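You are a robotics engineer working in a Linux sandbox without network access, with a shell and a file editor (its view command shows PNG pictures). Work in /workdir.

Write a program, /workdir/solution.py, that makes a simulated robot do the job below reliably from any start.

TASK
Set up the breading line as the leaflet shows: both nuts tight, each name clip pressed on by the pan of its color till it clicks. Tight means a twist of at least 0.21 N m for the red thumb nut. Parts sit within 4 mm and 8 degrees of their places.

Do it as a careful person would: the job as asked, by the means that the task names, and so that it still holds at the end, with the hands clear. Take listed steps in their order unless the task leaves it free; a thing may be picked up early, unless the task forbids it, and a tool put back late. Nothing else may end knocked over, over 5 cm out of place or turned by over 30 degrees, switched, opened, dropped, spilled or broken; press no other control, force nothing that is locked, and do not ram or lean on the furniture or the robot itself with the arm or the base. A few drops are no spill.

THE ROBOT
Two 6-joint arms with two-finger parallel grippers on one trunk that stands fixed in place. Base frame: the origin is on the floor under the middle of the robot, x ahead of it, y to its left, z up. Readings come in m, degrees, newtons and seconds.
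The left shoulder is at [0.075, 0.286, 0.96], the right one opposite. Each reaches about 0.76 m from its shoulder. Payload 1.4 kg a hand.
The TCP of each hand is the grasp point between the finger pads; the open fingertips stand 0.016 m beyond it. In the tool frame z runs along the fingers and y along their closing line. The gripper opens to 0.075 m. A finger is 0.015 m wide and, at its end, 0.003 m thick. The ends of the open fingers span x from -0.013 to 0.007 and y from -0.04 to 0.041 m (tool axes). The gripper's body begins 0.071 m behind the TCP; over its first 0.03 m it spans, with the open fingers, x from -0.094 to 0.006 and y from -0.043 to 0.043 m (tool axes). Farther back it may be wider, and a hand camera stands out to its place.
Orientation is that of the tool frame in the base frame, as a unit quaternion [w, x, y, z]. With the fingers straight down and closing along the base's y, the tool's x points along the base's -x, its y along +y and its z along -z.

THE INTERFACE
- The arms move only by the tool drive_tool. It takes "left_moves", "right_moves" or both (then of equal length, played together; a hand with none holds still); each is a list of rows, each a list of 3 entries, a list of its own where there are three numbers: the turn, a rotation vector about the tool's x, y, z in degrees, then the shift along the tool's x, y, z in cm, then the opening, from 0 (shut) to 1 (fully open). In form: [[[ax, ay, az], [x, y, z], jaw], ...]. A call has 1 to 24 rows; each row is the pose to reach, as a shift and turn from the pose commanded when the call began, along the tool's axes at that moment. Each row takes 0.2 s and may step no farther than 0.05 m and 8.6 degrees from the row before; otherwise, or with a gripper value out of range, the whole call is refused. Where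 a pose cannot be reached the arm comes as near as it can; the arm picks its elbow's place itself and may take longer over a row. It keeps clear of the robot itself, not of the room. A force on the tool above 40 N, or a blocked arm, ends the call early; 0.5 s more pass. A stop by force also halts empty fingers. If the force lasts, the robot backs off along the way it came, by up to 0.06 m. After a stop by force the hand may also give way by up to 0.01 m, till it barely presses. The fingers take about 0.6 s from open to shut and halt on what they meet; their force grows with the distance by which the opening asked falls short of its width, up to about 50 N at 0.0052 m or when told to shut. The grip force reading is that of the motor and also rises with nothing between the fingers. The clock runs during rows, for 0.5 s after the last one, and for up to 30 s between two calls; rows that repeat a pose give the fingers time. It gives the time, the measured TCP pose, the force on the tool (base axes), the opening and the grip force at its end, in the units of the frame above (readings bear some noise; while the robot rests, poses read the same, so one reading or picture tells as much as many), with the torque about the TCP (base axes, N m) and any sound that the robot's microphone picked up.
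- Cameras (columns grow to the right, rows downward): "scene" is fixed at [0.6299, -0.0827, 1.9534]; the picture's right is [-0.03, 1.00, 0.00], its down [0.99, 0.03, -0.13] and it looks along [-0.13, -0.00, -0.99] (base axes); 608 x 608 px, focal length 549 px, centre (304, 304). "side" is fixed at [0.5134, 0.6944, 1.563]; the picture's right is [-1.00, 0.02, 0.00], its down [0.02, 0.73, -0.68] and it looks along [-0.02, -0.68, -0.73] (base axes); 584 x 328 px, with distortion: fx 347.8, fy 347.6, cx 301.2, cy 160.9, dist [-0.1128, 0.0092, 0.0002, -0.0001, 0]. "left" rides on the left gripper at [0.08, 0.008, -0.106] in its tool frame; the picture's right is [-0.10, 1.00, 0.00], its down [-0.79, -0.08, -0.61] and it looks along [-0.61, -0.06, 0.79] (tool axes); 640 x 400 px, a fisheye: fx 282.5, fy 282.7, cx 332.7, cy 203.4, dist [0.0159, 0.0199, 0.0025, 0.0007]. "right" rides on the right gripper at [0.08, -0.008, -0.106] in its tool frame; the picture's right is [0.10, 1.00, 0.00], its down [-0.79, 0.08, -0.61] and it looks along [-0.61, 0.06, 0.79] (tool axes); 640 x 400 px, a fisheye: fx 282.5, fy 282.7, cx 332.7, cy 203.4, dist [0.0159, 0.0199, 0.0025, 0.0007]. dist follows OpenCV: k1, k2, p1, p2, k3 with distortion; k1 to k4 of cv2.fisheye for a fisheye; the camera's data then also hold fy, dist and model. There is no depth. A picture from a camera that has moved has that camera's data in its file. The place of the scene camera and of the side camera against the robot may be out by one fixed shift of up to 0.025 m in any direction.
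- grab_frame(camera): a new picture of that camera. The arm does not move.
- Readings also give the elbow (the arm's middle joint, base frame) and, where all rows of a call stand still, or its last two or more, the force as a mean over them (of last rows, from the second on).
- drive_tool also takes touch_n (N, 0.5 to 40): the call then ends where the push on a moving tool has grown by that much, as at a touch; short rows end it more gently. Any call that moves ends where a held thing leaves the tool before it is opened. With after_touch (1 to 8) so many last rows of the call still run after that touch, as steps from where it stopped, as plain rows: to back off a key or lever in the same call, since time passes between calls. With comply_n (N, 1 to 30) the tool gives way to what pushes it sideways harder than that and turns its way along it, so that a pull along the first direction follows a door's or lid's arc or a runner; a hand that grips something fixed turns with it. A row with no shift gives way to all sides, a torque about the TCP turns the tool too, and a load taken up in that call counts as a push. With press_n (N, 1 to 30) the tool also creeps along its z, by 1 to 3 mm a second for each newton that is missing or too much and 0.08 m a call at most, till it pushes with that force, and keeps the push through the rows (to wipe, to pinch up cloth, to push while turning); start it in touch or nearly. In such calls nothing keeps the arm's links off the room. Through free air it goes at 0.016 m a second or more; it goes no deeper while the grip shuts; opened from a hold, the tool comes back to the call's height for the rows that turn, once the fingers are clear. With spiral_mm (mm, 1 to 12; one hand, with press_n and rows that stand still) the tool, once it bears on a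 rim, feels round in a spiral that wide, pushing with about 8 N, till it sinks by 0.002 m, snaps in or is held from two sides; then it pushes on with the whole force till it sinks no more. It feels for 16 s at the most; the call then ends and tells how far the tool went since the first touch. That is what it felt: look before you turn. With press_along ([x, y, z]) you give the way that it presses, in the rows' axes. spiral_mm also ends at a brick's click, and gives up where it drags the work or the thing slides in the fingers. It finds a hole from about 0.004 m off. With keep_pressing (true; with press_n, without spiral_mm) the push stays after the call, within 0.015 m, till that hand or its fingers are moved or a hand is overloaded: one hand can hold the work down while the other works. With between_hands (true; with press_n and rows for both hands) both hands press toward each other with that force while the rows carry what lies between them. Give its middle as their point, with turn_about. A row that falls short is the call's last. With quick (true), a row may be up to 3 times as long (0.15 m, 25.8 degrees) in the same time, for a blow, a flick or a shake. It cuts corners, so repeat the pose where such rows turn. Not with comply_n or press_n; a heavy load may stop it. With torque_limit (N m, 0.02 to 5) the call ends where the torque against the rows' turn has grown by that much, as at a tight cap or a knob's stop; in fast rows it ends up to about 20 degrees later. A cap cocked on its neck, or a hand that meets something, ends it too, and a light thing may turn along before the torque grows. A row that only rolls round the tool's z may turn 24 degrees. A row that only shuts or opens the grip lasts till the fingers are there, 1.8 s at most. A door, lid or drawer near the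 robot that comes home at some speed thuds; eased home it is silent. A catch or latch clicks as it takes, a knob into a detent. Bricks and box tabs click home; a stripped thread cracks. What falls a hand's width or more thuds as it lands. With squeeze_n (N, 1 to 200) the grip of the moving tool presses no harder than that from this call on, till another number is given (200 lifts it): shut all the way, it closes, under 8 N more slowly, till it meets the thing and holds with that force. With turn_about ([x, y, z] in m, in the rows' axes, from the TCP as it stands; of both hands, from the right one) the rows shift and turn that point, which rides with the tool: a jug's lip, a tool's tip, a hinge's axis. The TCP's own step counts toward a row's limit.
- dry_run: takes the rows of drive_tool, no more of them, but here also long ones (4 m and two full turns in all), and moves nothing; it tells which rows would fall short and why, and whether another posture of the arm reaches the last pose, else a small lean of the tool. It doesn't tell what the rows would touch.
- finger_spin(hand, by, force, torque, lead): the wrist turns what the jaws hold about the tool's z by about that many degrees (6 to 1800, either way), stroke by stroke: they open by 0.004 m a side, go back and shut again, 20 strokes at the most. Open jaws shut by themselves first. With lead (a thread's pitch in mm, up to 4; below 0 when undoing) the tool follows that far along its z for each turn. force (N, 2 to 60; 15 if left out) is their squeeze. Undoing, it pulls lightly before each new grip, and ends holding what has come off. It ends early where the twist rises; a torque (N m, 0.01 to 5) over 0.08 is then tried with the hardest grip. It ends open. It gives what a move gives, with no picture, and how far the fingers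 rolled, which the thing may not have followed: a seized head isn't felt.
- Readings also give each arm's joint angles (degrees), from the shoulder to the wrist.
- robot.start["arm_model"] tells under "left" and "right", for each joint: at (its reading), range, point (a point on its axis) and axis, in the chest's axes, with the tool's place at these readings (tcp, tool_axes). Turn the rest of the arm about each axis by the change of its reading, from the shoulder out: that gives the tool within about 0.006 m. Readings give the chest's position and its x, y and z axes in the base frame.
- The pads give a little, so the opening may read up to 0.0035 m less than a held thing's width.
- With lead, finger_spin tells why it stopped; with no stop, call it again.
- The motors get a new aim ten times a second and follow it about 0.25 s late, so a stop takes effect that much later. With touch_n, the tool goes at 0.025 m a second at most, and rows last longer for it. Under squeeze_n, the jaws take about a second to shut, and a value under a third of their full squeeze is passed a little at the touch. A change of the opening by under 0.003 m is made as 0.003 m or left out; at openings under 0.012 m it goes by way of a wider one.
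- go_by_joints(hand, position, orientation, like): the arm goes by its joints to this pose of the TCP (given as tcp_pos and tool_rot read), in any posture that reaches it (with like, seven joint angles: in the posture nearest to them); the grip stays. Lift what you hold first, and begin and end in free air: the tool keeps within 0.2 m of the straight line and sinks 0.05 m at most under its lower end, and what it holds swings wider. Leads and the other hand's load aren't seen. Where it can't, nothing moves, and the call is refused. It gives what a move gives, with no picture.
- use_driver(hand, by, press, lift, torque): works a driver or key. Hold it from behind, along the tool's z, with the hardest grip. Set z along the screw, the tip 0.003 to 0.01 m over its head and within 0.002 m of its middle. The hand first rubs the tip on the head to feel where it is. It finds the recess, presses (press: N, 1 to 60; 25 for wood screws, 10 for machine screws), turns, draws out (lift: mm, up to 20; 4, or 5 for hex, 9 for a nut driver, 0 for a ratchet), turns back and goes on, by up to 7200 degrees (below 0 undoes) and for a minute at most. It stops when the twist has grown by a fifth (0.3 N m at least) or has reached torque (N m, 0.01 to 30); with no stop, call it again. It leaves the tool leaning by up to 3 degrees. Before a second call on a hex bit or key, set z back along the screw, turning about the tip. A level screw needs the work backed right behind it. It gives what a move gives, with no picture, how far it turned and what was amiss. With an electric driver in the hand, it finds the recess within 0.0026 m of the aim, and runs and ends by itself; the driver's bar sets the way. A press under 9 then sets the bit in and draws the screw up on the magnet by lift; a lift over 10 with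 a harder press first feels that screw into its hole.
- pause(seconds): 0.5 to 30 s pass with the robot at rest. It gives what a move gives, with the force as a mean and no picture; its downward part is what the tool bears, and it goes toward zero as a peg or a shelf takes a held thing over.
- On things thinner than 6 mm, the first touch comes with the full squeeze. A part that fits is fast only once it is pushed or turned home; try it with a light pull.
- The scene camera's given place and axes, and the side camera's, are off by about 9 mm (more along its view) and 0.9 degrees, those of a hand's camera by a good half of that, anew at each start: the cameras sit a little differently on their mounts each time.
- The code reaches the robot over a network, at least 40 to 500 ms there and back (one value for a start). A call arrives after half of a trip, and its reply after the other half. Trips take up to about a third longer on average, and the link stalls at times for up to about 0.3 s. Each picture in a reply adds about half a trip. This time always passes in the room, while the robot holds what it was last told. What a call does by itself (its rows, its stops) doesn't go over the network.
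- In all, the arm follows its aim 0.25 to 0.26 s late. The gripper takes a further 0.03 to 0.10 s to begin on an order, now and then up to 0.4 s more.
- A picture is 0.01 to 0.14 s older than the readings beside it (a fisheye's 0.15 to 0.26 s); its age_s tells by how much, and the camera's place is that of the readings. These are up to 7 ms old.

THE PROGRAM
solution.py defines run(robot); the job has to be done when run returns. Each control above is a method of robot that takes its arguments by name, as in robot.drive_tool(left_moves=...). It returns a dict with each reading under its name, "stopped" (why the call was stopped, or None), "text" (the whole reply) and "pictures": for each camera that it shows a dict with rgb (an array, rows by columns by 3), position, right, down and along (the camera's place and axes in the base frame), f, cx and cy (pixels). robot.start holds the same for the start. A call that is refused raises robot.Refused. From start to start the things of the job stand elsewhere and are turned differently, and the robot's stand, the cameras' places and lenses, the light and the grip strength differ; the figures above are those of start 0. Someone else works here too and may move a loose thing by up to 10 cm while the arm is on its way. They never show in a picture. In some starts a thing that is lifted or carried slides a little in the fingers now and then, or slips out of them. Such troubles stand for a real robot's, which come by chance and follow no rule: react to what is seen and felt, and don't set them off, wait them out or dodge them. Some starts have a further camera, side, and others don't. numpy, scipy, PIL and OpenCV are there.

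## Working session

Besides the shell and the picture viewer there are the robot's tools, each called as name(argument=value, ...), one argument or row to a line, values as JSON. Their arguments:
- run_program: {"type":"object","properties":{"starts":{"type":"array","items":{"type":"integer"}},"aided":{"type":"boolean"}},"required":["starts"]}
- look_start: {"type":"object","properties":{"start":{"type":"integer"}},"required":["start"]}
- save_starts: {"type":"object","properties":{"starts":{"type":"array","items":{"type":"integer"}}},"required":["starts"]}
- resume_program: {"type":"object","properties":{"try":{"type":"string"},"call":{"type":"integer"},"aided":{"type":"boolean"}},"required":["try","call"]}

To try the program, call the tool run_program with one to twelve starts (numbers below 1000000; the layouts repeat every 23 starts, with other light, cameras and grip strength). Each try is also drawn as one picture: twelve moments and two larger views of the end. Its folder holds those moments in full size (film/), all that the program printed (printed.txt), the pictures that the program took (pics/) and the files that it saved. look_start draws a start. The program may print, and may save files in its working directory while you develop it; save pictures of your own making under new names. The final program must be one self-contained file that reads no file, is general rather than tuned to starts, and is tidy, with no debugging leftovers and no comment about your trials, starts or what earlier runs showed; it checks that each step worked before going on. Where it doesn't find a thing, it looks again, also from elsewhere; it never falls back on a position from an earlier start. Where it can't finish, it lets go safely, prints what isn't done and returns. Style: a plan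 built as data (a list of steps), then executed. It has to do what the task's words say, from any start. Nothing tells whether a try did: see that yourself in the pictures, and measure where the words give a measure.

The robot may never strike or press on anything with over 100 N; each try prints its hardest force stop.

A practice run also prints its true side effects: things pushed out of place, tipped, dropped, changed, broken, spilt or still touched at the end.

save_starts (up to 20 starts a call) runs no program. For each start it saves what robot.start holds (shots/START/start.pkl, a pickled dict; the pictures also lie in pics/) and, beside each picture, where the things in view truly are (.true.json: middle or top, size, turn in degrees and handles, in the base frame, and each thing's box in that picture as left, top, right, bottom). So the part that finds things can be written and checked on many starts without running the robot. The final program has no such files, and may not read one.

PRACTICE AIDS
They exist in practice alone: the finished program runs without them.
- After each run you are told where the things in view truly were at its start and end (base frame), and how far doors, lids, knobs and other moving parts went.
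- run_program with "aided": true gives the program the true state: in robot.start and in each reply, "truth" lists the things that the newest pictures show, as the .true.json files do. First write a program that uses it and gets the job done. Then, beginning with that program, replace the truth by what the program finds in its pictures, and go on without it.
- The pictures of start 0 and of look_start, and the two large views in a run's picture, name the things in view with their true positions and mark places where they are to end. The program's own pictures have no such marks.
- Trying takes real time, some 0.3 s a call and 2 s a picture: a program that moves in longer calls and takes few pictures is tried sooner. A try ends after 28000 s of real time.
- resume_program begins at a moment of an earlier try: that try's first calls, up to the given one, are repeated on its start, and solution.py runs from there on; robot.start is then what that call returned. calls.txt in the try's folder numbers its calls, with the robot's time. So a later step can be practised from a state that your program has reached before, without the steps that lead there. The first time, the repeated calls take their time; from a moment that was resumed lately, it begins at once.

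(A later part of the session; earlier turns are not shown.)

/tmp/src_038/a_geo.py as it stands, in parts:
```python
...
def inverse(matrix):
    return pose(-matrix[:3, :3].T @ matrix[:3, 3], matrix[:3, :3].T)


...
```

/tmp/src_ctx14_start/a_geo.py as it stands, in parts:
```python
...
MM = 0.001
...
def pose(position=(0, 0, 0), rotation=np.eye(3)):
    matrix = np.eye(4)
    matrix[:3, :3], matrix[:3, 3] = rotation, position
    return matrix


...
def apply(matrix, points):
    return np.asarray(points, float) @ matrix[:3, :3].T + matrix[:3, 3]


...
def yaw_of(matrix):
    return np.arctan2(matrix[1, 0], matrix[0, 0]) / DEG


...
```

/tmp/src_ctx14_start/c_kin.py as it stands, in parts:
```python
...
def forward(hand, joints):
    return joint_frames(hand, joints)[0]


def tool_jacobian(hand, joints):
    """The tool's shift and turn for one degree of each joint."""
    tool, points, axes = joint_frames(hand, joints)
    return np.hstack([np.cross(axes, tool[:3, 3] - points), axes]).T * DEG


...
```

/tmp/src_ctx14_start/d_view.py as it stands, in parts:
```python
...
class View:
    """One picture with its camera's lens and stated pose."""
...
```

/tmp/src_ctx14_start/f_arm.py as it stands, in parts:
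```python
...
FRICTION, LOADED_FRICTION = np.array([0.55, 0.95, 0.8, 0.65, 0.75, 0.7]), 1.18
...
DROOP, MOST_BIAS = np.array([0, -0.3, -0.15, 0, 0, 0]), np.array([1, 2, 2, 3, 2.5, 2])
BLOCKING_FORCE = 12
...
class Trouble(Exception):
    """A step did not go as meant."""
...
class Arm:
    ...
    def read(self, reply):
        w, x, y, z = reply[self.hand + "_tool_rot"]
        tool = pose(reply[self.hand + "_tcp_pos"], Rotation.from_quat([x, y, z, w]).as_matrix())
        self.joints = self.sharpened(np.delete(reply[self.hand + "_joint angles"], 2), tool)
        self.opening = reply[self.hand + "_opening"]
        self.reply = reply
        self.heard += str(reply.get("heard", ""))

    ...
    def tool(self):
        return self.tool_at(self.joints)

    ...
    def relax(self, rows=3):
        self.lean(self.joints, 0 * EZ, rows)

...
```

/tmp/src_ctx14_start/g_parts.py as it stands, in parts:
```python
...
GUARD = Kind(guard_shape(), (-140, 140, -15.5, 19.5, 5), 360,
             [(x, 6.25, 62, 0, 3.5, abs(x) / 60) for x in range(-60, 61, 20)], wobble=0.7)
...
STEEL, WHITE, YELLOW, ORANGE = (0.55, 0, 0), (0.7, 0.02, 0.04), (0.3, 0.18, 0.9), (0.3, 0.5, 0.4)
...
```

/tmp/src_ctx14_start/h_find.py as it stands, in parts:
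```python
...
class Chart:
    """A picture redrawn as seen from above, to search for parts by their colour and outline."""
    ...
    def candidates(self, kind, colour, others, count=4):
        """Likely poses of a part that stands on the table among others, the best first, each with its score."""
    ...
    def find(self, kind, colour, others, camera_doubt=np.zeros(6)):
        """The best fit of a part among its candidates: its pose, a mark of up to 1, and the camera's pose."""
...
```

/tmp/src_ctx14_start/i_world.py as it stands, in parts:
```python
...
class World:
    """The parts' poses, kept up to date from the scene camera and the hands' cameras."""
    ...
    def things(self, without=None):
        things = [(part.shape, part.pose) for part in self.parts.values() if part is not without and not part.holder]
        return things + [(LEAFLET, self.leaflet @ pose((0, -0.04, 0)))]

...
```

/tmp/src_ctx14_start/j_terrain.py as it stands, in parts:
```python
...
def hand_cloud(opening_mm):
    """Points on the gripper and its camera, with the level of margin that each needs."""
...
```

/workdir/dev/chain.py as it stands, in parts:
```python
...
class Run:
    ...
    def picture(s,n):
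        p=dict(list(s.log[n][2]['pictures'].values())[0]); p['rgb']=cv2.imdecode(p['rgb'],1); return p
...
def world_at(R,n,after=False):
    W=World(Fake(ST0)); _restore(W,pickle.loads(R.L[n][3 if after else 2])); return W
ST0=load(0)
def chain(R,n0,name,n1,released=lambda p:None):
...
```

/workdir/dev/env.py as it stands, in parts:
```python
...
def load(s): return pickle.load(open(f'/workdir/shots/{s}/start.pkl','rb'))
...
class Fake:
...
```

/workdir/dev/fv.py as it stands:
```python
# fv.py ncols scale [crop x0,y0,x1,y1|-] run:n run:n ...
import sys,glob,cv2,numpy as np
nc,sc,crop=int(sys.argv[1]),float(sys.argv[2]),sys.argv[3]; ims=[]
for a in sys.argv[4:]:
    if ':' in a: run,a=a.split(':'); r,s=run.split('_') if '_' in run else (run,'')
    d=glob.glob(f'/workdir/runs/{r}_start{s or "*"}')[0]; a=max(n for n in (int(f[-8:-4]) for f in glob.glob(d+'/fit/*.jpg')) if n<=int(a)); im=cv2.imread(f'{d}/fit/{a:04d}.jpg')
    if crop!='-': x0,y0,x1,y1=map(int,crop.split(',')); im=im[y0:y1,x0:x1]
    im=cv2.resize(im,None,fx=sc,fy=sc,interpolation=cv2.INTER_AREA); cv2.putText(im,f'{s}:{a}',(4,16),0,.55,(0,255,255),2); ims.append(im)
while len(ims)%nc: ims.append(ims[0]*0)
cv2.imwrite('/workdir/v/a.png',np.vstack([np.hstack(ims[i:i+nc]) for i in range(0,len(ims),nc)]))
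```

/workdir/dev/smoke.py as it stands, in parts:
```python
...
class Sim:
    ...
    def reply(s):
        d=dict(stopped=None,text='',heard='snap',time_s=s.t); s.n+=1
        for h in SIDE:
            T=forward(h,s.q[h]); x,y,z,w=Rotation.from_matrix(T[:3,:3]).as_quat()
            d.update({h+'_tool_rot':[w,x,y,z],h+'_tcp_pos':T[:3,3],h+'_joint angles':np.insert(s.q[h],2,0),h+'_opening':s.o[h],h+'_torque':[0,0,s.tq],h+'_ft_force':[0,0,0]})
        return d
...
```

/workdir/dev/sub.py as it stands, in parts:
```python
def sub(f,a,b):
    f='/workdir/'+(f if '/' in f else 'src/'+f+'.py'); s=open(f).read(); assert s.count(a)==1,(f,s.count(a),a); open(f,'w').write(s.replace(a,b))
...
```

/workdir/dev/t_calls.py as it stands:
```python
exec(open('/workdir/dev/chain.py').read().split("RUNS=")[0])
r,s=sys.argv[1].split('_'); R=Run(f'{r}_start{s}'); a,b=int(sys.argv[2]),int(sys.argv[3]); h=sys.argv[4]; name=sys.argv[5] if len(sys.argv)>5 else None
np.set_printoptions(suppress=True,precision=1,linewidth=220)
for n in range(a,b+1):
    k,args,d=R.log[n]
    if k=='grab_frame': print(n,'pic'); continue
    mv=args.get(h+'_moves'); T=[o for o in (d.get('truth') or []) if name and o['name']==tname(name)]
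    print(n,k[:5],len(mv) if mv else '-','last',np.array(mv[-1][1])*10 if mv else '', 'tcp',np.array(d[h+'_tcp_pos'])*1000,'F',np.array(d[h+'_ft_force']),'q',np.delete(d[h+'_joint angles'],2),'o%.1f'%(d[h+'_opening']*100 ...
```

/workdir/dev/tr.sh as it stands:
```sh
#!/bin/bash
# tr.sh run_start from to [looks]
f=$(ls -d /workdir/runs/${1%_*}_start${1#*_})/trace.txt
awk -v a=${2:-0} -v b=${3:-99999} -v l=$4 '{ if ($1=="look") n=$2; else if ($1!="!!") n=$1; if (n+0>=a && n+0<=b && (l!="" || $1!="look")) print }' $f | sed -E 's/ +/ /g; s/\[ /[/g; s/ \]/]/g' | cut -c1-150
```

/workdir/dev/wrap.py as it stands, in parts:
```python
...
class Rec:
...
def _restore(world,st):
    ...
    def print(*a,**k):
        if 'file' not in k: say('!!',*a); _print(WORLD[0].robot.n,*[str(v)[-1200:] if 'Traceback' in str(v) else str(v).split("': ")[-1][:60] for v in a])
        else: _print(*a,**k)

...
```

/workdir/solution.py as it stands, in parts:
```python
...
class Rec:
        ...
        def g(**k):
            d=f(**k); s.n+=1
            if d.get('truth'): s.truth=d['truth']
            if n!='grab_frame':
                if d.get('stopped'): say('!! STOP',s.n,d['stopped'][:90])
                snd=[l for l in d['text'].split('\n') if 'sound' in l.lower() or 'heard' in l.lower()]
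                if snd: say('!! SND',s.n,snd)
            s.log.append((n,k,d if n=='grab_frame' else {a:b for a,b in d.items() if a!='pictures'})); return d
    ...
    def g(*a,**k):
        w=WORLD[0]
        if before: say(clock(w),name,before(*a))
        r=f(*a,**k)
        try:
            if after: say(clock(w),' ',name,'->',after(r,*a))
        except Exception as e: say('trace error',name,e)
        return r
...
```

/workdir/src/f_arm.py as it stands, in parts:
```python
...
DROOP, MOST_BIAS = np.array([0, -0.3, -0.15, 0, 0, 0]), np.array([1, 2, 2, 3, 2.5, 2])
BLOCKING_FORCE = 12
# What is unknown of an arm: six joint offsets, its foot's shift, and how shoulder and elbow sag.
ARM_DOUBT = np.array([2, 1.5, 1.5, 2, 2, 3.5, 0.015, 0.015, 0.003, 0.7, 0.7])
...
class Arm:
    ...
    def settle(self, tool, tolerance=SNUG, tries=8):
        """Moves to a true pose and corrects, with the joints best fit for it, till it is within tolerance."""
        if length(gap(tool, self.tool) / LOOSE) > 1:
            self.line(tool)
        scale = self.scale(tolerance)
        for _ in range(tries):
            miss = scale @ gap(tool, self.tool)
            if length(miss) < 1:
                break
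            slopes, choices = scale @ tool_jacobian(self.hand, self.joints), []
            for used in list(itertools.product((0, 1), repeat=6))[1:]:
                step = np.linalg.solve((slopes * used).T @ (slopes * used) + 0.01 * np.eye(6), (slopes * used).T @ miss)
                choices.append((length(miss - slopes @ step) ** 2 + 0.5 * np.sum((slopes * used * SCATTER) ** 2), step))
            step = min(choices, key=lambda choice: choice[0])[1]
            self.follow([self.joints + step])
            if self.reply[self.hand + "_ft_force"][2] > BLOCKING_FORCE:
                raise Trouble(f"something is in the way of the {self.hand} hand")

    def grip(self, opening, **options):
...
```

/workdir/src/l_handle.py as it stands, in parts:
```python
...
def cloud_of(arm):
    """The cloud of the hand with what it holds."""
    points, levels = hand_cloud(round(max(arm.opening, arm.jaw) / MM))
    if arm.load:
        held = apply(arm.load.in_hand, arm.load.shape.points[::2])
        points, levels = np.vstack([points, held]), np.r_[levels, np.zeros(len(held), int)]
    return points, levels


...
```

View /workdir/v/a.png

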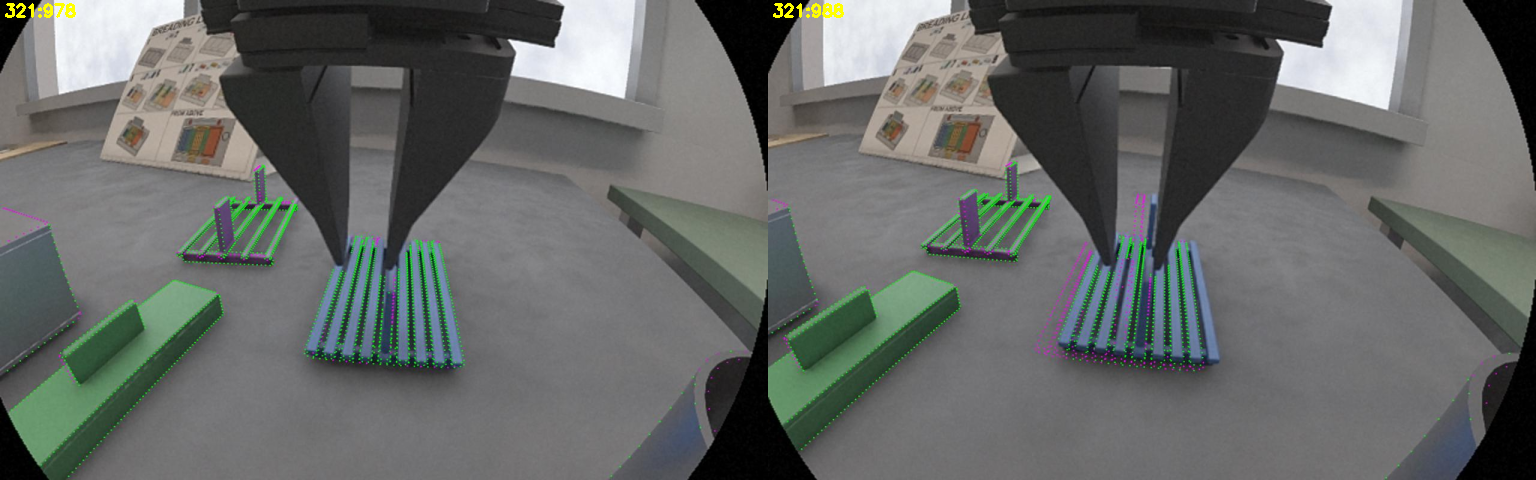

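```bash
cd /workdir && export OMP_NUM_THREADS=1 OPENBLAS_NUM_THREADS=1 && cat > dev/t_x.py <<'E'
exec(open('/workdir/dev/chain.py').read().split("RUNS=")[0])
R=Run('050_start321'); print(R.log[998][2]['text'][:700])
np.set_printoptions(suppress=True,precision=1,linewidth=220)
for n,after in((978,0),(978,1),(988,0),(988,1),(1044,1),(1047,1),(1050,1),(1057,1)):
    W=world_at(R,n,after); a=W.arms[1]; p=W.parts['sifting grid']; T=inverse(p.pose)@a.tool
    tips=apply(T,np.array([[x,s*(a.opening/2+.001),.016] for x in(.0068,-.0056) for s in(-1,1)]))/MM
    print(n,after,'tips',tips.round(1).tolist(),'tool',a.tool[:3,3]/MM,'read',forward('right',a.joints)[:3,3]/MM,'part',p.pose[:3,3]/MM,'bias',a.bias, 'stretch',p.stretch*100)
print((inverse(a.stated_mount)@a.mount)[:3,3]/MM)
E
python dev/t_x.py
```

```text
time_s: 2567.0
left_tcp_pos: [0.1324, 0.5688, 1.0626]
left_tool_rot: [0.106, -0.603, 0.787, 0.081]
left_ft_force: [-0.1, 0.0, 0.3]
left_torque: [-0.01, 0.0, 0.01]
left_opening: 0.0171
left_grasp_force: 0.1
left_joint angles: [-74.9, -0.2, 0.0, 85.0, 80.0, 90.0, 0.0]
left_elbow: [0.065, 0.318, 1.2241]
right_tcp_pos: [0.6257, -0.4064, 0.7662]
right_tool_rot: [0.251, -0.108, 0.962, 0.008]
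right_ft_force: [-0.4, -0.7, 3.1]
right_torque: [0.05, 0.04, 0.0]
right_opening: 0.0156
right_grasp_force: 0.0
right_joint angles: [-11.8, 64.8, 0.0, 56.1, 31.6, 80.3, -22.3]
right_elbow: [0.313, -0.353, 1.073]
right joints allow a turn about the tool's z of: [140.0, -90.0]
chest position: [0.0001, 0.0001, 0.9
978 0 tips [[-6.0, 47.7, 49.6], [11.6, 47.8, 49.9], [-6.0, 36.7, 55.4], [11.6, 36.9, 55.8]] tool [ 625.  -393.6  805.4] read [ 637.2 -399.2  814.1] part [ 674.7 -390.9  738.7] bias [ 0.3 -0.3 -0.1  0.  -0.1  0.2] stretch [ 0.8 -0.5 -0.7]
978 1 tips [[1.1, 50.6, 47.6], [18.7, 50.7, 47.9], [1.1, 39.7, 53.5], [18.7, 39.8, 53.8]] tool [ 622.4 -389.7  803.5] read [ 637.1 -399.4  814.3] part [ 675.7 -392.6  738.6] bias [ 0.3 -0.3 -0.1  0.  -0.1  0.2] stretch [ 1.3 -0.5 -0.7]
988 0 tips [[-9.9, 44.1, 40.8], [7.7, 44.1, 40.4], [-9.8, 33.3, 46.9], [7.8, 33.3, 46.6]] tool [ 630.2 -399.2  796.6] read [ 644.6 -409.1  808. ] part [ 675.7 -392.6  738.6] bias [0.1 1.5 0.5 1.9 0.5 0.2] stretch [ 1.3 -0.5 -0.7]
988 1 tips [[-11.0, 44.6, 42.7], [6.6, 44.4, 42.3], [-11.0, 33.8, 48.8], [6.6, 33.7, 48.4]] tool [ 630.4 -399.5  798.7] read [ 644.7 -409.4  808.1] part [ 676.1 -391.5  738.9] bias [0.1 1.5 0.5 1.9 0.5 0.2] stretch [ 1.3 -0.6 -0.7]
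1044 1 tips [[-7.6, 49.9, 67.7], [10.3, 50.0, 67.6], [-7.5, 39.0, 73.6], [10.4, 39.1, 73.5]] tool [ 649.4 -388.2  824.3] read [ 666.6 -397.7  835.2] part [ 700.3 -384.   739. ] bias [ 0.1  0.1 -0.2  0.2 -0.1  0.1] stretch [ 1.2 -0.6 -0.7]
1047 1 tips [[-8.3, 48.4, 49.8], [9.6, 48.3, 49.5], [-8.2, 37.4, 55.6], [9.7, 37.4, 55.4]] tool [ 651.2 -389.   806.4] read [ 668.1 -400.2  817.4] part [ 700.4 -384.2  739.1] bias [-0.   0.2 -0.5  0.3  0.   0. ] stretch [ 1.2 -0.6 -0.7]
1050 1 tips [[-7.9, 50.1, 23.5], [10.0, 50.1, 23.4], [-7.9, 39.1, 29.2], [10.0, 39.1, 29.1]] tool [ 649.7 -389.2  780.2] read [ 666.2 -401.5  790.8] part [ 700.6 -384.2  739. ] bias [-0.  -0.  -0.8  0.1 -0.   0. ] stretch [ 1.2 -0.6 -0.8]
1057 1 tips [[-2.5, 48.0, 28.6], [2.5, 48.0, 28.6], [-2.5, 38.1, 36.1], [2.5, 38.1, 36.1]] tool [ 652.4 -391.3  801.1] read [ 669.9 -403.3  812.6] part [ 696.1 -386.7  747.4] bias [-0.  -0.  -0.5  0.4  0.1 -0.1] stretch [ 1.1 -0.8 -0.8]
[-1.6 -3.6 14.9]
```

```bash
cd /workdir && export OMP_NUM_THREADS=1 OPENBLAS_NUM_THREADS=1 && cat > dev/t_wind.py <<'E'
exec(open('/workdir/dev/offline.py').read())
import glob
np.set_printoptions(suppress=True,precision=1,linewidth=220)
A=[]
for d in sorted(glob.glob('/workdir/runs/%s_start*'%sys.argv[1])):
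    try: st,log=pickle.load(open(d+'/log.pkl','rb'))
    except Exception: continue
    last=None; hi=[]
    for l in log:
        if l[0]=='drive_tool': last=l[2]
        if l[0]=='note' and l[1][0]=='follow':
            _,h,n,q0,q1,q,b,w,_=l[1]; J=tool_jacobian(h,q)[2]
            wind=-J@(b-DROOP)/MM; F=last[h+'_ft_force'][2]; A.append((wind,F))
            if wind>12 or F>7: hi.append('%d:%.0f/%.0f'%(n,wind,F))
    print(d[-3:],' '.join(hi))
A=np.array(A); print(len(A),np.percentile(A,[50,90,99,99.7],axis=0))
E
python dev/t_wind.py 050
```

```text
302 
303 
306 348:12/5 349:17/6 350:22/8 351:23/8 352:26/9 353:27/9 355:28/11 356:28/9 357:28/10 358:28/10 359:28/10 360:28/10 362:29/3
309 
313 
317 
318 
319 
320 30:10/8 31:13/9 32:15/10 33:17/10 34:21/10 35:21/13 57:2/12 58:11/18 60:25/6 62:18/1 63:16/2 91:4/16 92:12/23 94:22/1 123:3/16 124:12/22 126:19/-1 159:3/12 160:11/15 162:21/1 164:14/0 198:14/5 199:24/5 200:30/7 202:35/11 203:37/11 204:38/9 205:39/11 206:39/11 208:39/8 209:40/9 210:40/9 211:40/9 212:40/9 214:40/8 215:40/9 216:40/10 217:40/9 218:40/8
321 983:15/3 984:17/4 985:18/4 986:18/2 987:22/4 989:26/5 990:30/6 991:32/7 992:34/8 993:34/7 994:35/6 995:35/6 996:36/6 997:36/6 999:33/3
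4592 [[-0.  -0.5]
 [ 1.6  0.5]
 [17.9  6.1]
 [36.1 10.5]]
```

```bash
cd /workdir && dev/tr.sh 050_320 0 170 | head -60; dev/tr.sh 050_306 340 375 l
```

```text
 23 88s look_down_on -> 
 23 88s move draining grid right p0 h2 t0 cost 5.3 spot 0.35 -0.24 0.74
!! Trouble in 'bring the frame within reach': something is in the way of the right hand
 35 149s recover 
 41 162s recover -> 0.79 0.83 0.79 0.79 0.66 0.74 0.76 0.74 0.84 0.84 0.88 0.84 0.90 0.31
 41 162s move draining grid right p20 h0 t0 cost 5.5 spot 0.35 -0.24 0.74
 53 209s pick -> open 3.1 off [0.2 0.7 -2.1 0.1 0.1 0.1] 0.51/508
!! Trouble in 'bring the frame within reach': something is in the way of the right hand
 58 228s recover 
 64 244s close_in -> draining grid (309.9 -106.2 z10.0 yaw-121.2 tilt0.7) 0.49/504 TRUE(304 -105 z7 yaw-121 tilt1)
 65 247s let_go draining grid (309.9 -106.2 z10.0 yaw-121.2 tilt0.7) 0.49/504 TRUE(309 -108 z0 yaw-121 tilt1)
 69 253s let_go -> draining grid (313.9 -108.5 z2.2 yaw-121.6 tilt0.4) 0.55/486 TRUE(309 -108 z0 yaw-121 tilt0)
 75 269s recover -> 0.79 0.83 0.79 0.79 0.65 0.74 0.76 0.74 0.84 0.84 0.88 0.84 0.90 0.29
 75 269s move draining grid right p10 h1 t0 cost 6.7 spot 0.35 -0.24 0.74
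 87 317s pick -> open 21.1 off [0.2 -0.5 1.5 -0.4 1. 0.3] 0.46/612
!! Trouble in 'bring the frame within reach': something is in the way of the right hand
 92 334s recover 
 98 346s close_in -> draining grid (306.5 -105.7 z8.3 yaw-121.9 tilt0.8) 0.48/616 TRUE(306 -106 z7 yaw-122 tilt1)
 99 349s let_go draining grid (306.5 -105.7 z8.3 yaw-121.9 tilt0.8) 0.48/616 TRUE(307 -106 z0 yaw-122 tilt1)
 103 354s let_go -> draining grid (308.3 -106.1 z0.4 yaw-121.5 tilt0.5) 0.55/637 TRUE(308 -106 z0 yaw-122 tilt0)
 109 369s recover -> 0.79 0.83 0.79 0.79 0.65 0.74 0.76 0.74 0.84 0.84 0.88 0.84 0.90 0.30
 109 369s move draining grid right p10 h3 t0 cost 6.3 spot 0.35 -0.24 0.74
 119 415s pick -> open 21.1 off [0.8 0.1 1.4 0.7 0.5 -0.6] 0.49/605
!! Trouble in 'bring the frame within reach': something is in the way of the right hand
 124 433s recover 
 131 448s close_in -> draining grid (311.0 -106.3 z10.3 yaw-121.1 tilt1.6) 0.49/599 TRUE(307 -104 z6 yaw-122 tilt2)
 132 450s let_go draining grid (311.0 -106.3 z10.3 yaw-121.1 tilt1.6) 0.49/599 TRUE(305 -104 z0 yaw-122 tilt1)
 136 456s let_go -> draining grid (307.4 -106.1 z2.2 yaw-121.7 tilt0.6) 0.56/628 TRUE(305 -104 z0 yaw-122 tilt0)
 142 469s recover -> 0.79 0.83 0.79 0.79 0.65 0.73 0.76 0.74 0.84 0.83 0.88 0.84 0.90 0.31
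 142 469s move draining grid right p20 h2 t0 cost 7.9 spot 0.35 -0.24 0.74
 155 521s pick -> open 3.1 off [-0.1 -1.2 2. -0.5 -0.4 0.] 0.54/306
!! Trouble in 'bring the frame within reach': something is in the way of the right hand
 160 540s recover 
 169 565s close_in -> draining grid (305.7 -102.1 z13.1 yaw-121.6 tilt0.4) 0.53/307 TRUE(303 -101 z12 yaw-122 tilt0)
 170 568s let_go draining grid (305.7 -102.1 z13.1 yaw-121.6 tilt0.4) 0.53/307 TRUE(304 -105 z0 yaw-122 tilt0)
 look 341 [-0.3 0.4 -1.3 0.1 0.1 -0.] frame 0.59/528 nut 1 0.67/65
 look 344 [-0.2 0.7 -0.6 0.1 0.1 0.1] frame 0.60/530 nut 1 0.69/66
 look 354 [0.6 1.5 1.3 -0.1 -0.2 0.2] frame 0.61/542 nut 1 0.67/65
!! STOP 361 stopped in row 8 (left hand): the force on the tool passed its limit at 46 N (the readings
!! Trouble in 'tighten the thumb nuts': the left arm was stopped: stopped in row 8 (left hand): the force on the tool passed its limit at 46 N (the re
 362 884s recover 
 368 898s recover -> 0.87 0.78 0.81 0.78 0.73 0.79 0.77 0.69 0.80 0.91 0.84
 368 898s screw_down nut 1
 look 371 [-0.1 -0.2 -1. 0.1 -0. -0.3] frame 0.63/500 nut 1 0.71/64
 look 373 [0.5 0.9 -0.3 0.1 -0.3 -0.1] frame 0.60/519 nut 1 0.66/65
```

```bash
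cd /workdir && export OMP_NUM_THREADS=1 OPENBLAS_NUM_THREADS=1 && dev/tr.sh 050_320 15 60 l | head -30; python dev/t_calls.py 050_320 23 35 right "cup" | cut -c1-210; ls runs/050_start320/pics | head -20; python dev/fv.py 2 0.6 - 050_320:28 48 53 56
```

```text
 look 17 [6.3 1.9 -0. -0. -2.6 -0.3] frame 0.62/413 None
 look 19 [1.8 -2.8 -1.9 -0.8 0.1 -0.2] frame 0.55/425 None
 look 23 [0.2 1.3 0.8 -0. -0. -0.] frame 0.42/242 None
 23 88s look_down_on -> 
 23 88s move draining grid right p0 h2 t0 cost 5.3 spot 0.35 -0.24 0.74
 look 27 [-0.1 -2.4 -0.2 -0.2 0.3 0.1] frame 0.58/19 draining grid 0.45/363
!! Trouble in 'bring the frame within reach': something is in the way of the right hand
 35 149s recover 
 41 162s recover -> 0.79 0.83 0.79 0.79 0.66 0.74 0.76 0.74 0.84 0.84 0.88 0.84 0.90 0.31
 41 162s move draining grid right p20 h0 t0 cost 5.5 spot 0.35 -0.24 0.74
 look 44 [-0.4 -2.8 -0.7 -0.4 0.1 0.1] frame 0.50/286 draining grid 0.57/487
 look 48 [-0.2 -2.4 -0.3 -0.3 0.1 -0.] frame 0.50/259 draining grid 0.54/503
 look 50 [0.2 -1.9 -0.2 -0.2 0.1 0.] frame 0.51/155 draining grid 0.49/537
 look 53 [-0.6 -1.2 -0.2 -0.2 0.1 -0.] frame 0.49/212 draining grid 0.51/508
 53 209s pick -> open 3.1 off [0.2 0.7 -2.1 0.1 0.1 0.1] 0.51/508
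 look 56 [1.3 1.3 2.8 0.5 -0.5 0.5] frame 0.00/0 draining grid 0.47/506
!! Trouble in 'bring the frame within reach': something is in the way of the right hand
 58 228s recover 
23 pic
24 drive - last  tcp [ 131.8 -568.7 1061.2] F [-0.2 -0.5 -1.2] q [-74.9   0.   85.1  80.   90.1  -0.3] o75.0  [ 453. -235.  782.] 120 0
25 drive 24 last [248.8 400.4 140.5] tcp [ 459.9 -274.8  863.7] F [-7.5 -0.3 -0.9] q [  6.7  39.1  78.4  61.7  88.1 -37.9] o15.6  [ 453. -235.  782.] 120 0
26 drive 9 last [-62.1  89.1  58.7] tcp [ 443.8 -158.5  800.3] F [-1.3 -0.3 -1.2] q [ 23.9  47.7  78.7  55.5  88.5 -44.1] o15.6  [ 449. -207.  764.] 166 83
27 pic
28 drive 12 last [-6.4 13.5 15.7] tcp [ 440.7 -155.9  798.4] F [-0.3 -2.1  3.4] q [ 24.6  47.9  79.1  54.1  91.2 -33. ] o15.5  [ 446. -208.  764.] 152 83
29 drive 10 last [-0.6  3.8  5.2] tcp [ 440.3 -155.5  798.2] F [-1.9 -2.2  4.5] q [ 24.8  48.1  79.   54.2  91.5 -32.8] o15.5  [ 446. -208.  764.] 152 83
30 drive 10 last [-1.   3.6  4.8] tcp [ 440.4 -155.2  797.8] F [ 0.8 -1.6  8.2] q [ 24.8  48.7  78.   55.1  91.4 -32.9] o15.5  [ 446. -208.  764.] 152 83
31 drive 10 last [-2.3  2.5  3.2] tcp [ 440.5 -155.   797.7] F [ 0.  -1.2  8.7] q [ 24.6  49.3  76.8  56.3  90.8 -33.4] o15.5  [ 446. -208.  764.] 152 83
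32 drive 10 last [0.6 0.3 2.5] tcp [ 440.2 -154.8  797.6] F [ 1.6 -1.5 10.1] q [ 24.6  48.5  78.2  54.9  90.8 -33.3] o15.3  [ 446. -208.  764.] 152 83
33 drive 10 last [-0.7  1.7  2.2] tcp [ 440.2 -154.7  797.6] F [ 3.9 -1.9 10.2] q [ 24.7  49.   77.5  55.7  91.  -33.1] o15.3  [ 446. -208.  764.] 152 83
34 drive 10 last [-1.1  1.1  3.2] tcp [ 439.8 -154.4  797.5] F [-0.7 -4.2 10.1] q [ 24.9  47.6  79.8  53.3  91.3 -32.9] o15.3  [ 446. -208.  764.] 152 83
35 drive 10 last [-0.2  1.   0.4] tcp [ 439.8 -154.4  797.4] F [ 5.  -1.2 12.7] q [ 24.9  47.9  79.3  53.9  91.2 -33.1] o15.3  [ 446. -208.  764.] 152 83
000_left.json
000_left.png
000_right.json
000_right.png
000_scene.json
000_scene.png
000_side.json
000_side.png
004_left.json
004_left.png
010_right.json
010_right.png
013_scene.json
013_scene.png
016_left.json
016_left.png
019_left.json
019_left.png
025_right.json
025_right.png
```

View /workdir/v/a.png

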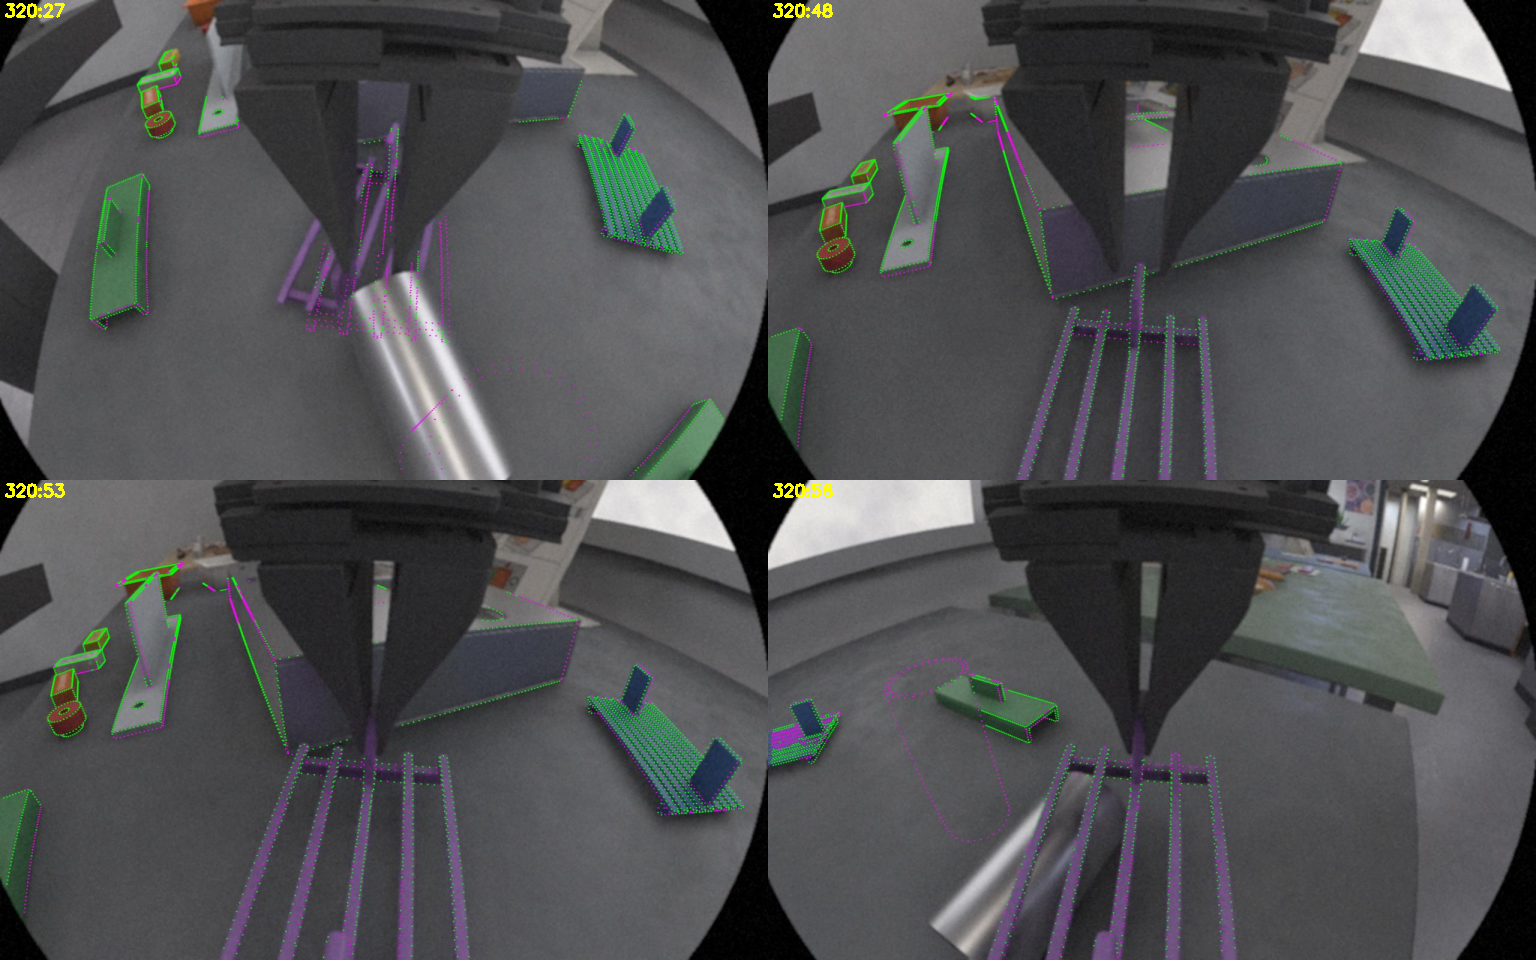

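```bash
cd /workdir && export OMP_NUM_THREADS=1 OPENBLAS_NUM_THREADS=1 && cat dev/sub.py && python - <<'E'
exec(open('/workdir/dev/sub.py').read())
sub('l_handle','''    """The cloud of the hand with what it holds."""
    points, levels = hand_cloud(round(max(arm.opening, arm.jaw) / MM))
    if arm.load:
        held = apply(arm.load.in_hand, arm.load.shape.points[::2])
        points, levels = np.vstack([points, held]), np.r_[levels, np.zeros(len(held), int)]
    return points, levels
''','''    """The cloud of the hand with what it holds, or else with its fingers both as they are and as they will be."""
    points, levels = hand_cloud(round(arm.opening / MM))
    if arm.load:
        held = apply(arm.load.in_hand, arm.load.shape.points[::2])
        more = held, np.zeros(len(held), int)
    else:
        more = hand_cloud(round(arm.jaw / MM))
    return np.vstack([points, more[0]]), np.r_[levels, more[1]]
''')
sub('f_arm','''            if self.reply[self.hand + "_ft_force"][2] > BLOCKING_FORCE:
                raise Trouble(f"something is in the way of the {self.hand} hand")
''','''            if tool_jacobian(self.hand, self.joints)[2] @ (DROOP - self.bias) > BLOCKED_LEAD:
                self.bias, self.band = DROOP, FRICTION
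                self.relax()
                raise Trouble(f"something is in the way of the {self.hand} hand")
''')
sub('f_arm','''BLOCKING_FORCE = 12
''','''# A tool that has to be aimed this much lower than usual rests on something.
BLOCKED_LEAD = 0.013
''')
E
dev/tr.sh 050_303 100 200 l;  python dev/t_calls.py 050_303 139 178 left "guard" | cut -c1-210
```

```text
def sub(f,a,b):
    f='/workdir/'+(f if '/' in f else 'src/'+f+'.py'); s=open(f).read(); assert s.count(a)==1,(f,s.count(a),a); open(f,'w').write(s.replace(a,b))
def between(f,a,z,b):
    f='/workdir/'+(f if '/' in f else 'src/'+f+'.py'); s=open(f).read(); i=s.index(a); j=s.index(z,i) if z else len(s); open(f,'w').write(s[:i]+b+s[j:])
 look 100 [-0.5 -1.6 -1.3 -0.5 0. 0.2] frame 0.54/126 starch clip 0.57/59
 100 266s pick -> open 51.2 off [0. -1.3 0.2 0.5 -0. 0.3] 0.57/59
 look 103 [-0.7 1.7 0.8 0.7 -0.8 -0.1] frame 0.57/145 starch clip 0.64/59
 look 105 [0.6 0.7 0.6 0.7 -0.5 -0.2] frame 0.50/107 starch clip 0.59/59
 105 280s close_in -> starch clip (506.7 -199.3 z8.9 yaw-150.7 tilt0.7) 0.59/59 TRUE(505 -200 z9 yaw-150 tilt1)
 106 283s let_go starch clip (506.7 -199.3 z8.9 yaw-150.7 tilt0.7) 0.59/59 TRUE(503 -202 z0 yaw-150 tilt1)
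 look 110 [1. 1.4 0.8 0.5 -0.4 0.] frame 0.52/115 starch clip 0.74/77
 110 288s let_go -> starch clip (505.0 -201.0 z-0.9 yaw-149.3 tilt0.3) 0.74/77 TRUE(504 -202 z0 yaw-150 tilt0)
 110 288s move guard left p28 h3 t0 cost 7.9 spot 0.60 0.21 0.80
 look 115 [0.8 -0.4 1.4 0.1 -0.3 0.1] frame 0.61/529 guard 0.69/193
 look 117 [0.8 0.4 1.2 0.2 -0.2 0.2] frame 0.63/546 guard 0.67/171
 look 120 [0.6 0.1 1.5 0.2 -0.2 0.1] frame 0.60/510 guard 0.63/171
 look 125 [0.6 0.5 0.6 0.2 -0.1 0.1] frame 0.61/554 guard 0.63/130
 125 326s pick -> open 3.5 off [-0.1 0.2 0.9 0. 0.4 0.] 0.63/130
 look 128 [-0.6 -1.6 1.9 -0.3 -0.1 -0.] frame 0.64/488 guard 0.52/130
 look 132 [-0.3 -1.6 1.6 -0.3 -0.1 -0.1] frame 0.65/507 guard 0.47/130
 look 136 [-0.2 -1.6 1.3 -0.3 -0. -0.1] frame 0.65/515 guard 0.48/130
 136 350s close_in -> guard (-140.3 0.7 z63.3 yaw89.8 tilt0.5) 0.48/130 TRUE(-144 -2 z60 yaw90 tilt1)
 137 353s let_go guard (-140.3 0.7 z63.3 yaw89.8 tilt0.5) 0.48/130 TRUE(-145 1 z58 yaw90 tilt0)
 look 141 [0.3 -2. 1.7 -0.2 -0.2 0.] frame 0.65/488 guard 0.51/166
 141 357s let_go -> guard (-141.5 4.6 z57.8 yaw90.0 tilt0.5) 0.51/166 TRUE(-145 1 z58 yaw90 tilt0)
 141 357s tow_frame left p28 h12 from 0.605 0.066 -90 to 0.454 0.067 -89
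 look 144 [1.6 2.4 1.4 0.3 -0.2 0.2] frame 0.58/524 frame 0.58/524
 look 149 [0.7 0.7 0.2 0.1 -0.2 0.1] frame 0.59/489 frame 0.59/489
 look 153 [0.5 0.4 -0.1 0. -0.2 0.1] frame 0.57/450 frame 0.57/450
 look 176 [-0.5 0.7 1.7 0.5 0.1 0.3] frame 0.61/507 frame 0.61/507
 176 428s tow_frame -> 0.459 0.070 -87.8 0.61 TRUE 0.448 0.085 -88
 look 178 [0.6 -1.5 -0.1 -0.3 -0.2 -0.1] frame 0.67/654 frame 0.67/654
 178 438s look_down_on -> 
 178 438s check_guard -> guard (-170.9 58.4 z57.6 yaw-89.7 tilt0.5) 0.33/190 TRUE(-182 156 z0 yaw90 tilt0)
 178 438s move guard left p10 h2 t0 cost 8.9 seat
 look 180 [0.7 -2. 1. -0.3 -0.1 0.1] frame 0.60/381 guard 0.33/185
 look 183 [0.3 -1.9 0.9 -0.2 -0.1 0.] frame 0.58/369 guard 0.32/184
 look 186 [0.2 -0.6 0.6 -0.2 -0.1 0.2] frame 0.54/366 guard 0.29/183
!! Trouble in 'set the splash guard on its studs': the guard is not where it was expected
 186 462s recover 
 192 475s hunt guard
 193 475s lay guard (47 -136 z39 yaw-0 tilt0)
 look 196 [0.7 -0.3 -1.9 0.3 -0.1 -0.1] frame 0.63/689 guard 0.29/183
 196 494s look_down_on -> 
 196 494s lay guard (2 -105 z79 yaw2 tilt59)
 look 198 [0.5 0. 0.1 0.1 0. -0.1] frame 0.61/584 guard 0.29/183
 198 507s look_down_on -> 
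 198 507s lay guard (-1 -103 z74 yaw-2 tilt59)
 look 200 [-0.8 -0.4 -1.8 0.3 -0.1 -0.2] frame 0.64/670 guard 0.29/183
 200 523s look_down_on -> 
 200 523s lay guard (-15 -104 z78 yaw-3 tilt60)
139 drive 2 last [0. 0. 0.] tcp [593.2 229.7 864.4] F [ 1.5 -0.3 -0.9] q [ 7.9 49.7 61.1 43.2 92.7  5.9] o13.4  [592. 223. 835.] 0 0
140 drive 9 last [ -5.7  -0.5 -22.1] tcp [593.3 229.9 894.1] F [ 7.  -1.9  1.4] q [ 7.8 49.2 55.3 49.5 92.6  5.8] o13.4  [592. 223. 835.] 0 0
141 pic
142 drive 24 last [  96.3 -177.2    8.1] tcp [507.   61.3 858.6] F [-0.2  0.7  1.2] q [ 23.7  50.9  59.4  58.3  63.2 -65.7] o53.4  [592. 223. 835.] 0 0
143 drive 5 last [13.6 -4.6  4.8] tcp [499.9  65.6 831.9] F [-4.4  1.  -0.8] q [ 23.6  51.4  64.4  54.2  63.3 -65.7] o53.4  [592. 223. 835.] 0 0
144 pic
145 drive 10 last [ 2.8 -0.7 14.7] tcp [500.8  61.8 816.6] F [ 3.9 -1.2 -0.2] q [ 23.9  52.7  65.6  51.2  63.2 -64.7] o53.4  [592. 223. 835.] 0 0
146 drive 7 last [-1.2 -0.8 -0.5] tcp [498.8  62.5 816.9] F [ 2.  -1.1 -0.3] q [ 23.8  52.7  65.6  51.7  62.9 -64.4] o53.4  [592. 223. 835.] 0 0
147 drive 7 last [-1.1  0.6 -0.8] tcp [501.   60.7 819.5] F [-3.2  1.2 -0.8] q [ 23.8  52.8  64.9  51.8  62.6 -64.4] o53.4  [592. 223. 835.] 0 0
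148 drive 7 last [-0.  -0.9 -0.2] tcp [500.2  60.1 819.8] F [ 2.5 -1.8 -0.1] q [ 23.8  52.7  65.   51.8  62.3 -64.4] o53.4  [592. 223. 835.] 0 0
149 pic
150 drive 7 last [ 1.7 -0.6 -0.3] tcp [498.8  60.8 819.6] F [ 2.8 -1.  -1.1] q [ 23.9  52.7  65.1  52.2  62.7 -64.5] o53.4  [592. 223. 835.] 0 0
151 drive 11 last [ 9.2  0.8 15.9] tcp [498.9  61.  804.7] F [-2.7  0.7  0.1] q [ 24.1  53.2  67.6  48.6  63.3 -64.5] o53.4  [592. 223. 835.] 0 0
152 drive 8 last [1.2 0.3 1.4] tcp [500.3  62.2 802.4] F [ 1.7 -0.4  0.9] q [ 23.9  53.4  67.6  48.2  63.5 -64.5] o53.4  [592. 223. 835.] 0 0
153 pic
154 drive 2 last [0. 0. 0.] tcp [499.6  62.3 802.4] F [ 5.5 -2.   0.8] q [ 23.9  53.4  67.7  48.3  63.4 -64.5] o42.2  [592. 223. 835.] 0 0
155 drive 5 last [  8.6 -72.4   8. ] tcp [494.2  61.3 801.4] F [16.1 -1.7 -0.1] q [ 24.2  51.5  71.6  45.3  63.1 -64.2] o42.1  [593. 223. 835.] 0 0
156 drive 5 last [  2.2 -10.5   1.2] tcp [493.7  61.4 801.1] F [17.2 -1.3  0.2] q [ 24.2  51.   72.8  44.2  63.1 -64.2] o42.1  [593. 223. 835.] 0 0
157 drive 5 last [  2.2 -11.    0.8] tcp [493.2  61.5 801. ] F [14.3 -0.5  0.1] q [ 24.2  51.   72.8  44.4  63.1 -64.2] o42.1  [593. 223. 835.] 0 0
158 drive 5 last [  2.3 -11.    0.8] tcp [491.1  61.6 801. ] F [ 7.8 -0.1  0.3] q [ 24.4  51.1  72.5  45.2  63.4 -64.2] o42.1  [592. 223. 835.] 0 0
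159 drive 5 last [  2.7 -11.5   1.6] tcp [488.8  62.1 801.1] F [10.6  1.9  0.3] q [ 24.6  51.1  72.3  45.8  63.7 -64.2] o42.1  [590. 223. 835.] 0 0
160 drive 5 last [  2.9 -11.2   2.3] tcp [488.2  62.1 801.1] F [15.4 -0.4  0.1] q [ 24.6  51.   72.4  45.9  63.7 -64.2] o42.1  [590. 223. 835.] -1 0
161 drive 5 last [  2.9 -10.7   2.1] tcp [482.9  62.7 801.1] F [17.9 -1.5  0.1] q [ 24.8  50.6  73.2  46.3  63.8 -63.8] o42.2  [597. 273. 780.] 4 2
162 drive 5 last [ 3.4 -9.4  3.9] tcp [469.1  64.1 801.3] F [17.2 -0.7 -0.1] q [ 25.3  48.7  76.5  46.   63.7 -63.3] o42.2  [597. 271. 777.] 3 0
163 drive 5 last [ 3.2 -5.4  6.3] tcp [454.7  65.5 801.1] F [17.4 -0.7 -0.1] q [ 25.8  44.9  83.7  41.3  63.4 -62.4] o42.2  [597. 272. 777.] 3 0
164 drive 5 last [ 1.8 -5.6  4.9] tcp [439.7  65.9 801.1] F [16.9 -0.2  0.3] q [ 26.7  41.6  89.7  37.6  63.9 -61.1] o42.2  [597. 272. 777.] 3 0
165 drive 5 last [ 0.9 -5.5  3.9] tcp [427.   66.1 800.6] F [17.   0.6 -0.1] q [ 27.6  38.9  94.6  34.3  64.4 -59.8] o42.2  [597. 272. 777.] 3 0
166 drive 5 last [ 0.5 -6.7  2.8] tcp [416.7  65.7 800.4] F [16.3  1.2  0.2] q [ 28.4  36.9  98.1  32.2  64.9 -58.6] o42.2  [597. 272. 777.] 3 0
167 drive 5 last [ 0.8 -7.8  2.2] tcp [404.6  65.5 800.3] F [16.3  0.3 -0.4] q [ 29.4  34.9 101.5  30.4  65.5 -57.5] o42.2  [597. 272. 777.] 3 0
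168 drive 5 last [ 0.5 -7.   2. ] tcp [395.   65.6 800.3] F [16.3 -1.   0.8] q [ 30.   33.4 104.2  29.   65.6 -56.7] o42.2  [597. 273. 777.] 3 0
169 drive 5 last [ 0.9 -8.1  2. ] tcp [383.7  66.2 800.4] F [16.4 -0.1  0.4] q [ 30.8  31.7 107.   27.7  65.8 -55.9] o42.2  [597. 273. 777.] 3 0
170 drive 5 last [ 0.3 -7.2  2.2] tcp [372.3  66.3 800.4] F [15.7 -0.1 -0.2] q [ 31.7  29.9 110.   26.2  65.9 -55. ] o42.2  [597. 273. 777.] 2 0
171 drive 5 last [ 0.3 -7.2  2.1] tcp [363.2  66.3 800.6] F [17.5  0.2 -0.2] q [ 32.4  28.5 112.4  24.9  66.1 -54.2] o42.2  [597. 273. 777.] 2 0
172 drive 5 last [ 0.9 -8.2  2.1] tcp [350.6  66.9 800.3] F [15.2 -0.2  0.8] q [ 33.5  26.6 115.3  23.6  66.4 -53.2] o42.2  [597. 273. 777.] 2 0
173 drive 10 last [-15.4  73.7 -18.9] tcp [355.   65.7 800.9] F [ 2.5 -1.1 -0.3] q [ 33.3  26.7 115.3  22.7  66.6 -53.1] o42.2  [597. 273. 777.] 2 0
174 drive 2 last [ 0. -0.  0.] tcp [353.5  66.6 800.8] F [ 1.1 -0.2 -0.9] q [ 33.3  26.7 115.3  23.   66.6 -53.1] o53.1  [597. 273. 777.] 2 0
175 drive 12 last [-24.8   1.8 -46.3] tcp [352.9  67.7 851.3] F [ 0.1 -1.3 -1.1] q [ 33.2  20.7 110.4  34.4  66.7 -53.1] o53.1  [597. 273. 777.] 2 0
176 pic
177 drive 23 last [  84.1   42.4 -181.2] tcp [398.2 225.8 972. ] F [ 0.1  1.  -0.1] q [11.4 19.3 82.9 70.7 90.5  9.4] o75.0  [597. 273. 777.] 2 0
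178 pic
```

```bash
cd /workdir && export OMP_NUM_THREADS=1 OPENBLAS_NUM_THREADS=1 && cat > dev/t_x.py <<'E'
exec(open('/workdir/dev/chain.py').read().split("RUNS=")[0])
R=Run('050_start303')
np.set_printoptions(suppress=True,precision=2,linewidth=220)
print([(n,l[1]) for n,l in R.log.items() if l[0]=='grab_frame' and 170<n<210])
W=World(Fake(ST0)); _restore(W,pickle.loads(R.S['h192'][1])); g=W.parts['guard']
print('guard',g.pose[:3,3],yaw_of(g.pose),g.mark,g.lost_at[:3,3])
v=View(R.picture(192)); ch=Chart(v,W.scene_camera)
oth=W.things(g)
for at,s in ch.candidates(GUARD,STEEL,oth,6): print(at[:3,3],yaw_of(at),s)
f=ch.find(GUARD,STEEL,oth); print(f[0][:3,3],yaw_of(f[0]),f[1])
im=cv2.resize(v.rgb[130:430,60:608,::-1],None,fx=2.5,fy=2.5,interpolation=cv2.INTER_CUBIC); cv2.imwrite('/workdir/v/b.png',im)
E
python dev/t_x.py; python dev/fv.py 2 0.6 - 050_303:178 186
```

```text
[(176, {'camera': 'left'}), (178, {'camera': 'left'}), (180, {'camera': 'left'}), (183, {'camera': 'left'}), (186, {'camera': 'left'}), (192, {'camera': 'scene'}), (193, {'camera': 'scene'}), (196, {'camera': 'left'}), (198, {'camera': 'left'}), (200, {'camera': 'left'}), (202, {'camera': 'left'}), (204, {'camera': 'left'})]
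guard [0.33 0.02 0.74] -88.22242751089878 0.4909229090071175 [0.51 0.24 0.8 ]
[0.32 0.07 0.74] -90.00000000000001 0.33075318
[0.32 0.1  0.74] -90.00000000000001 0.327003
[0.33 0.03 0.74] -90.00000000000001 0.32505453
[ 0.33 -0.02  0.74] -90.00000000000001 0.32459295
[0.32 0.14 0.74] -90.00000000000001 0.3208232
[ 0.33 -0.05  0.74] -90.00000000000001 0.29694518
[ 0.33 -0.02  0.74] 91.67071215604575 0.48576988066150834
```

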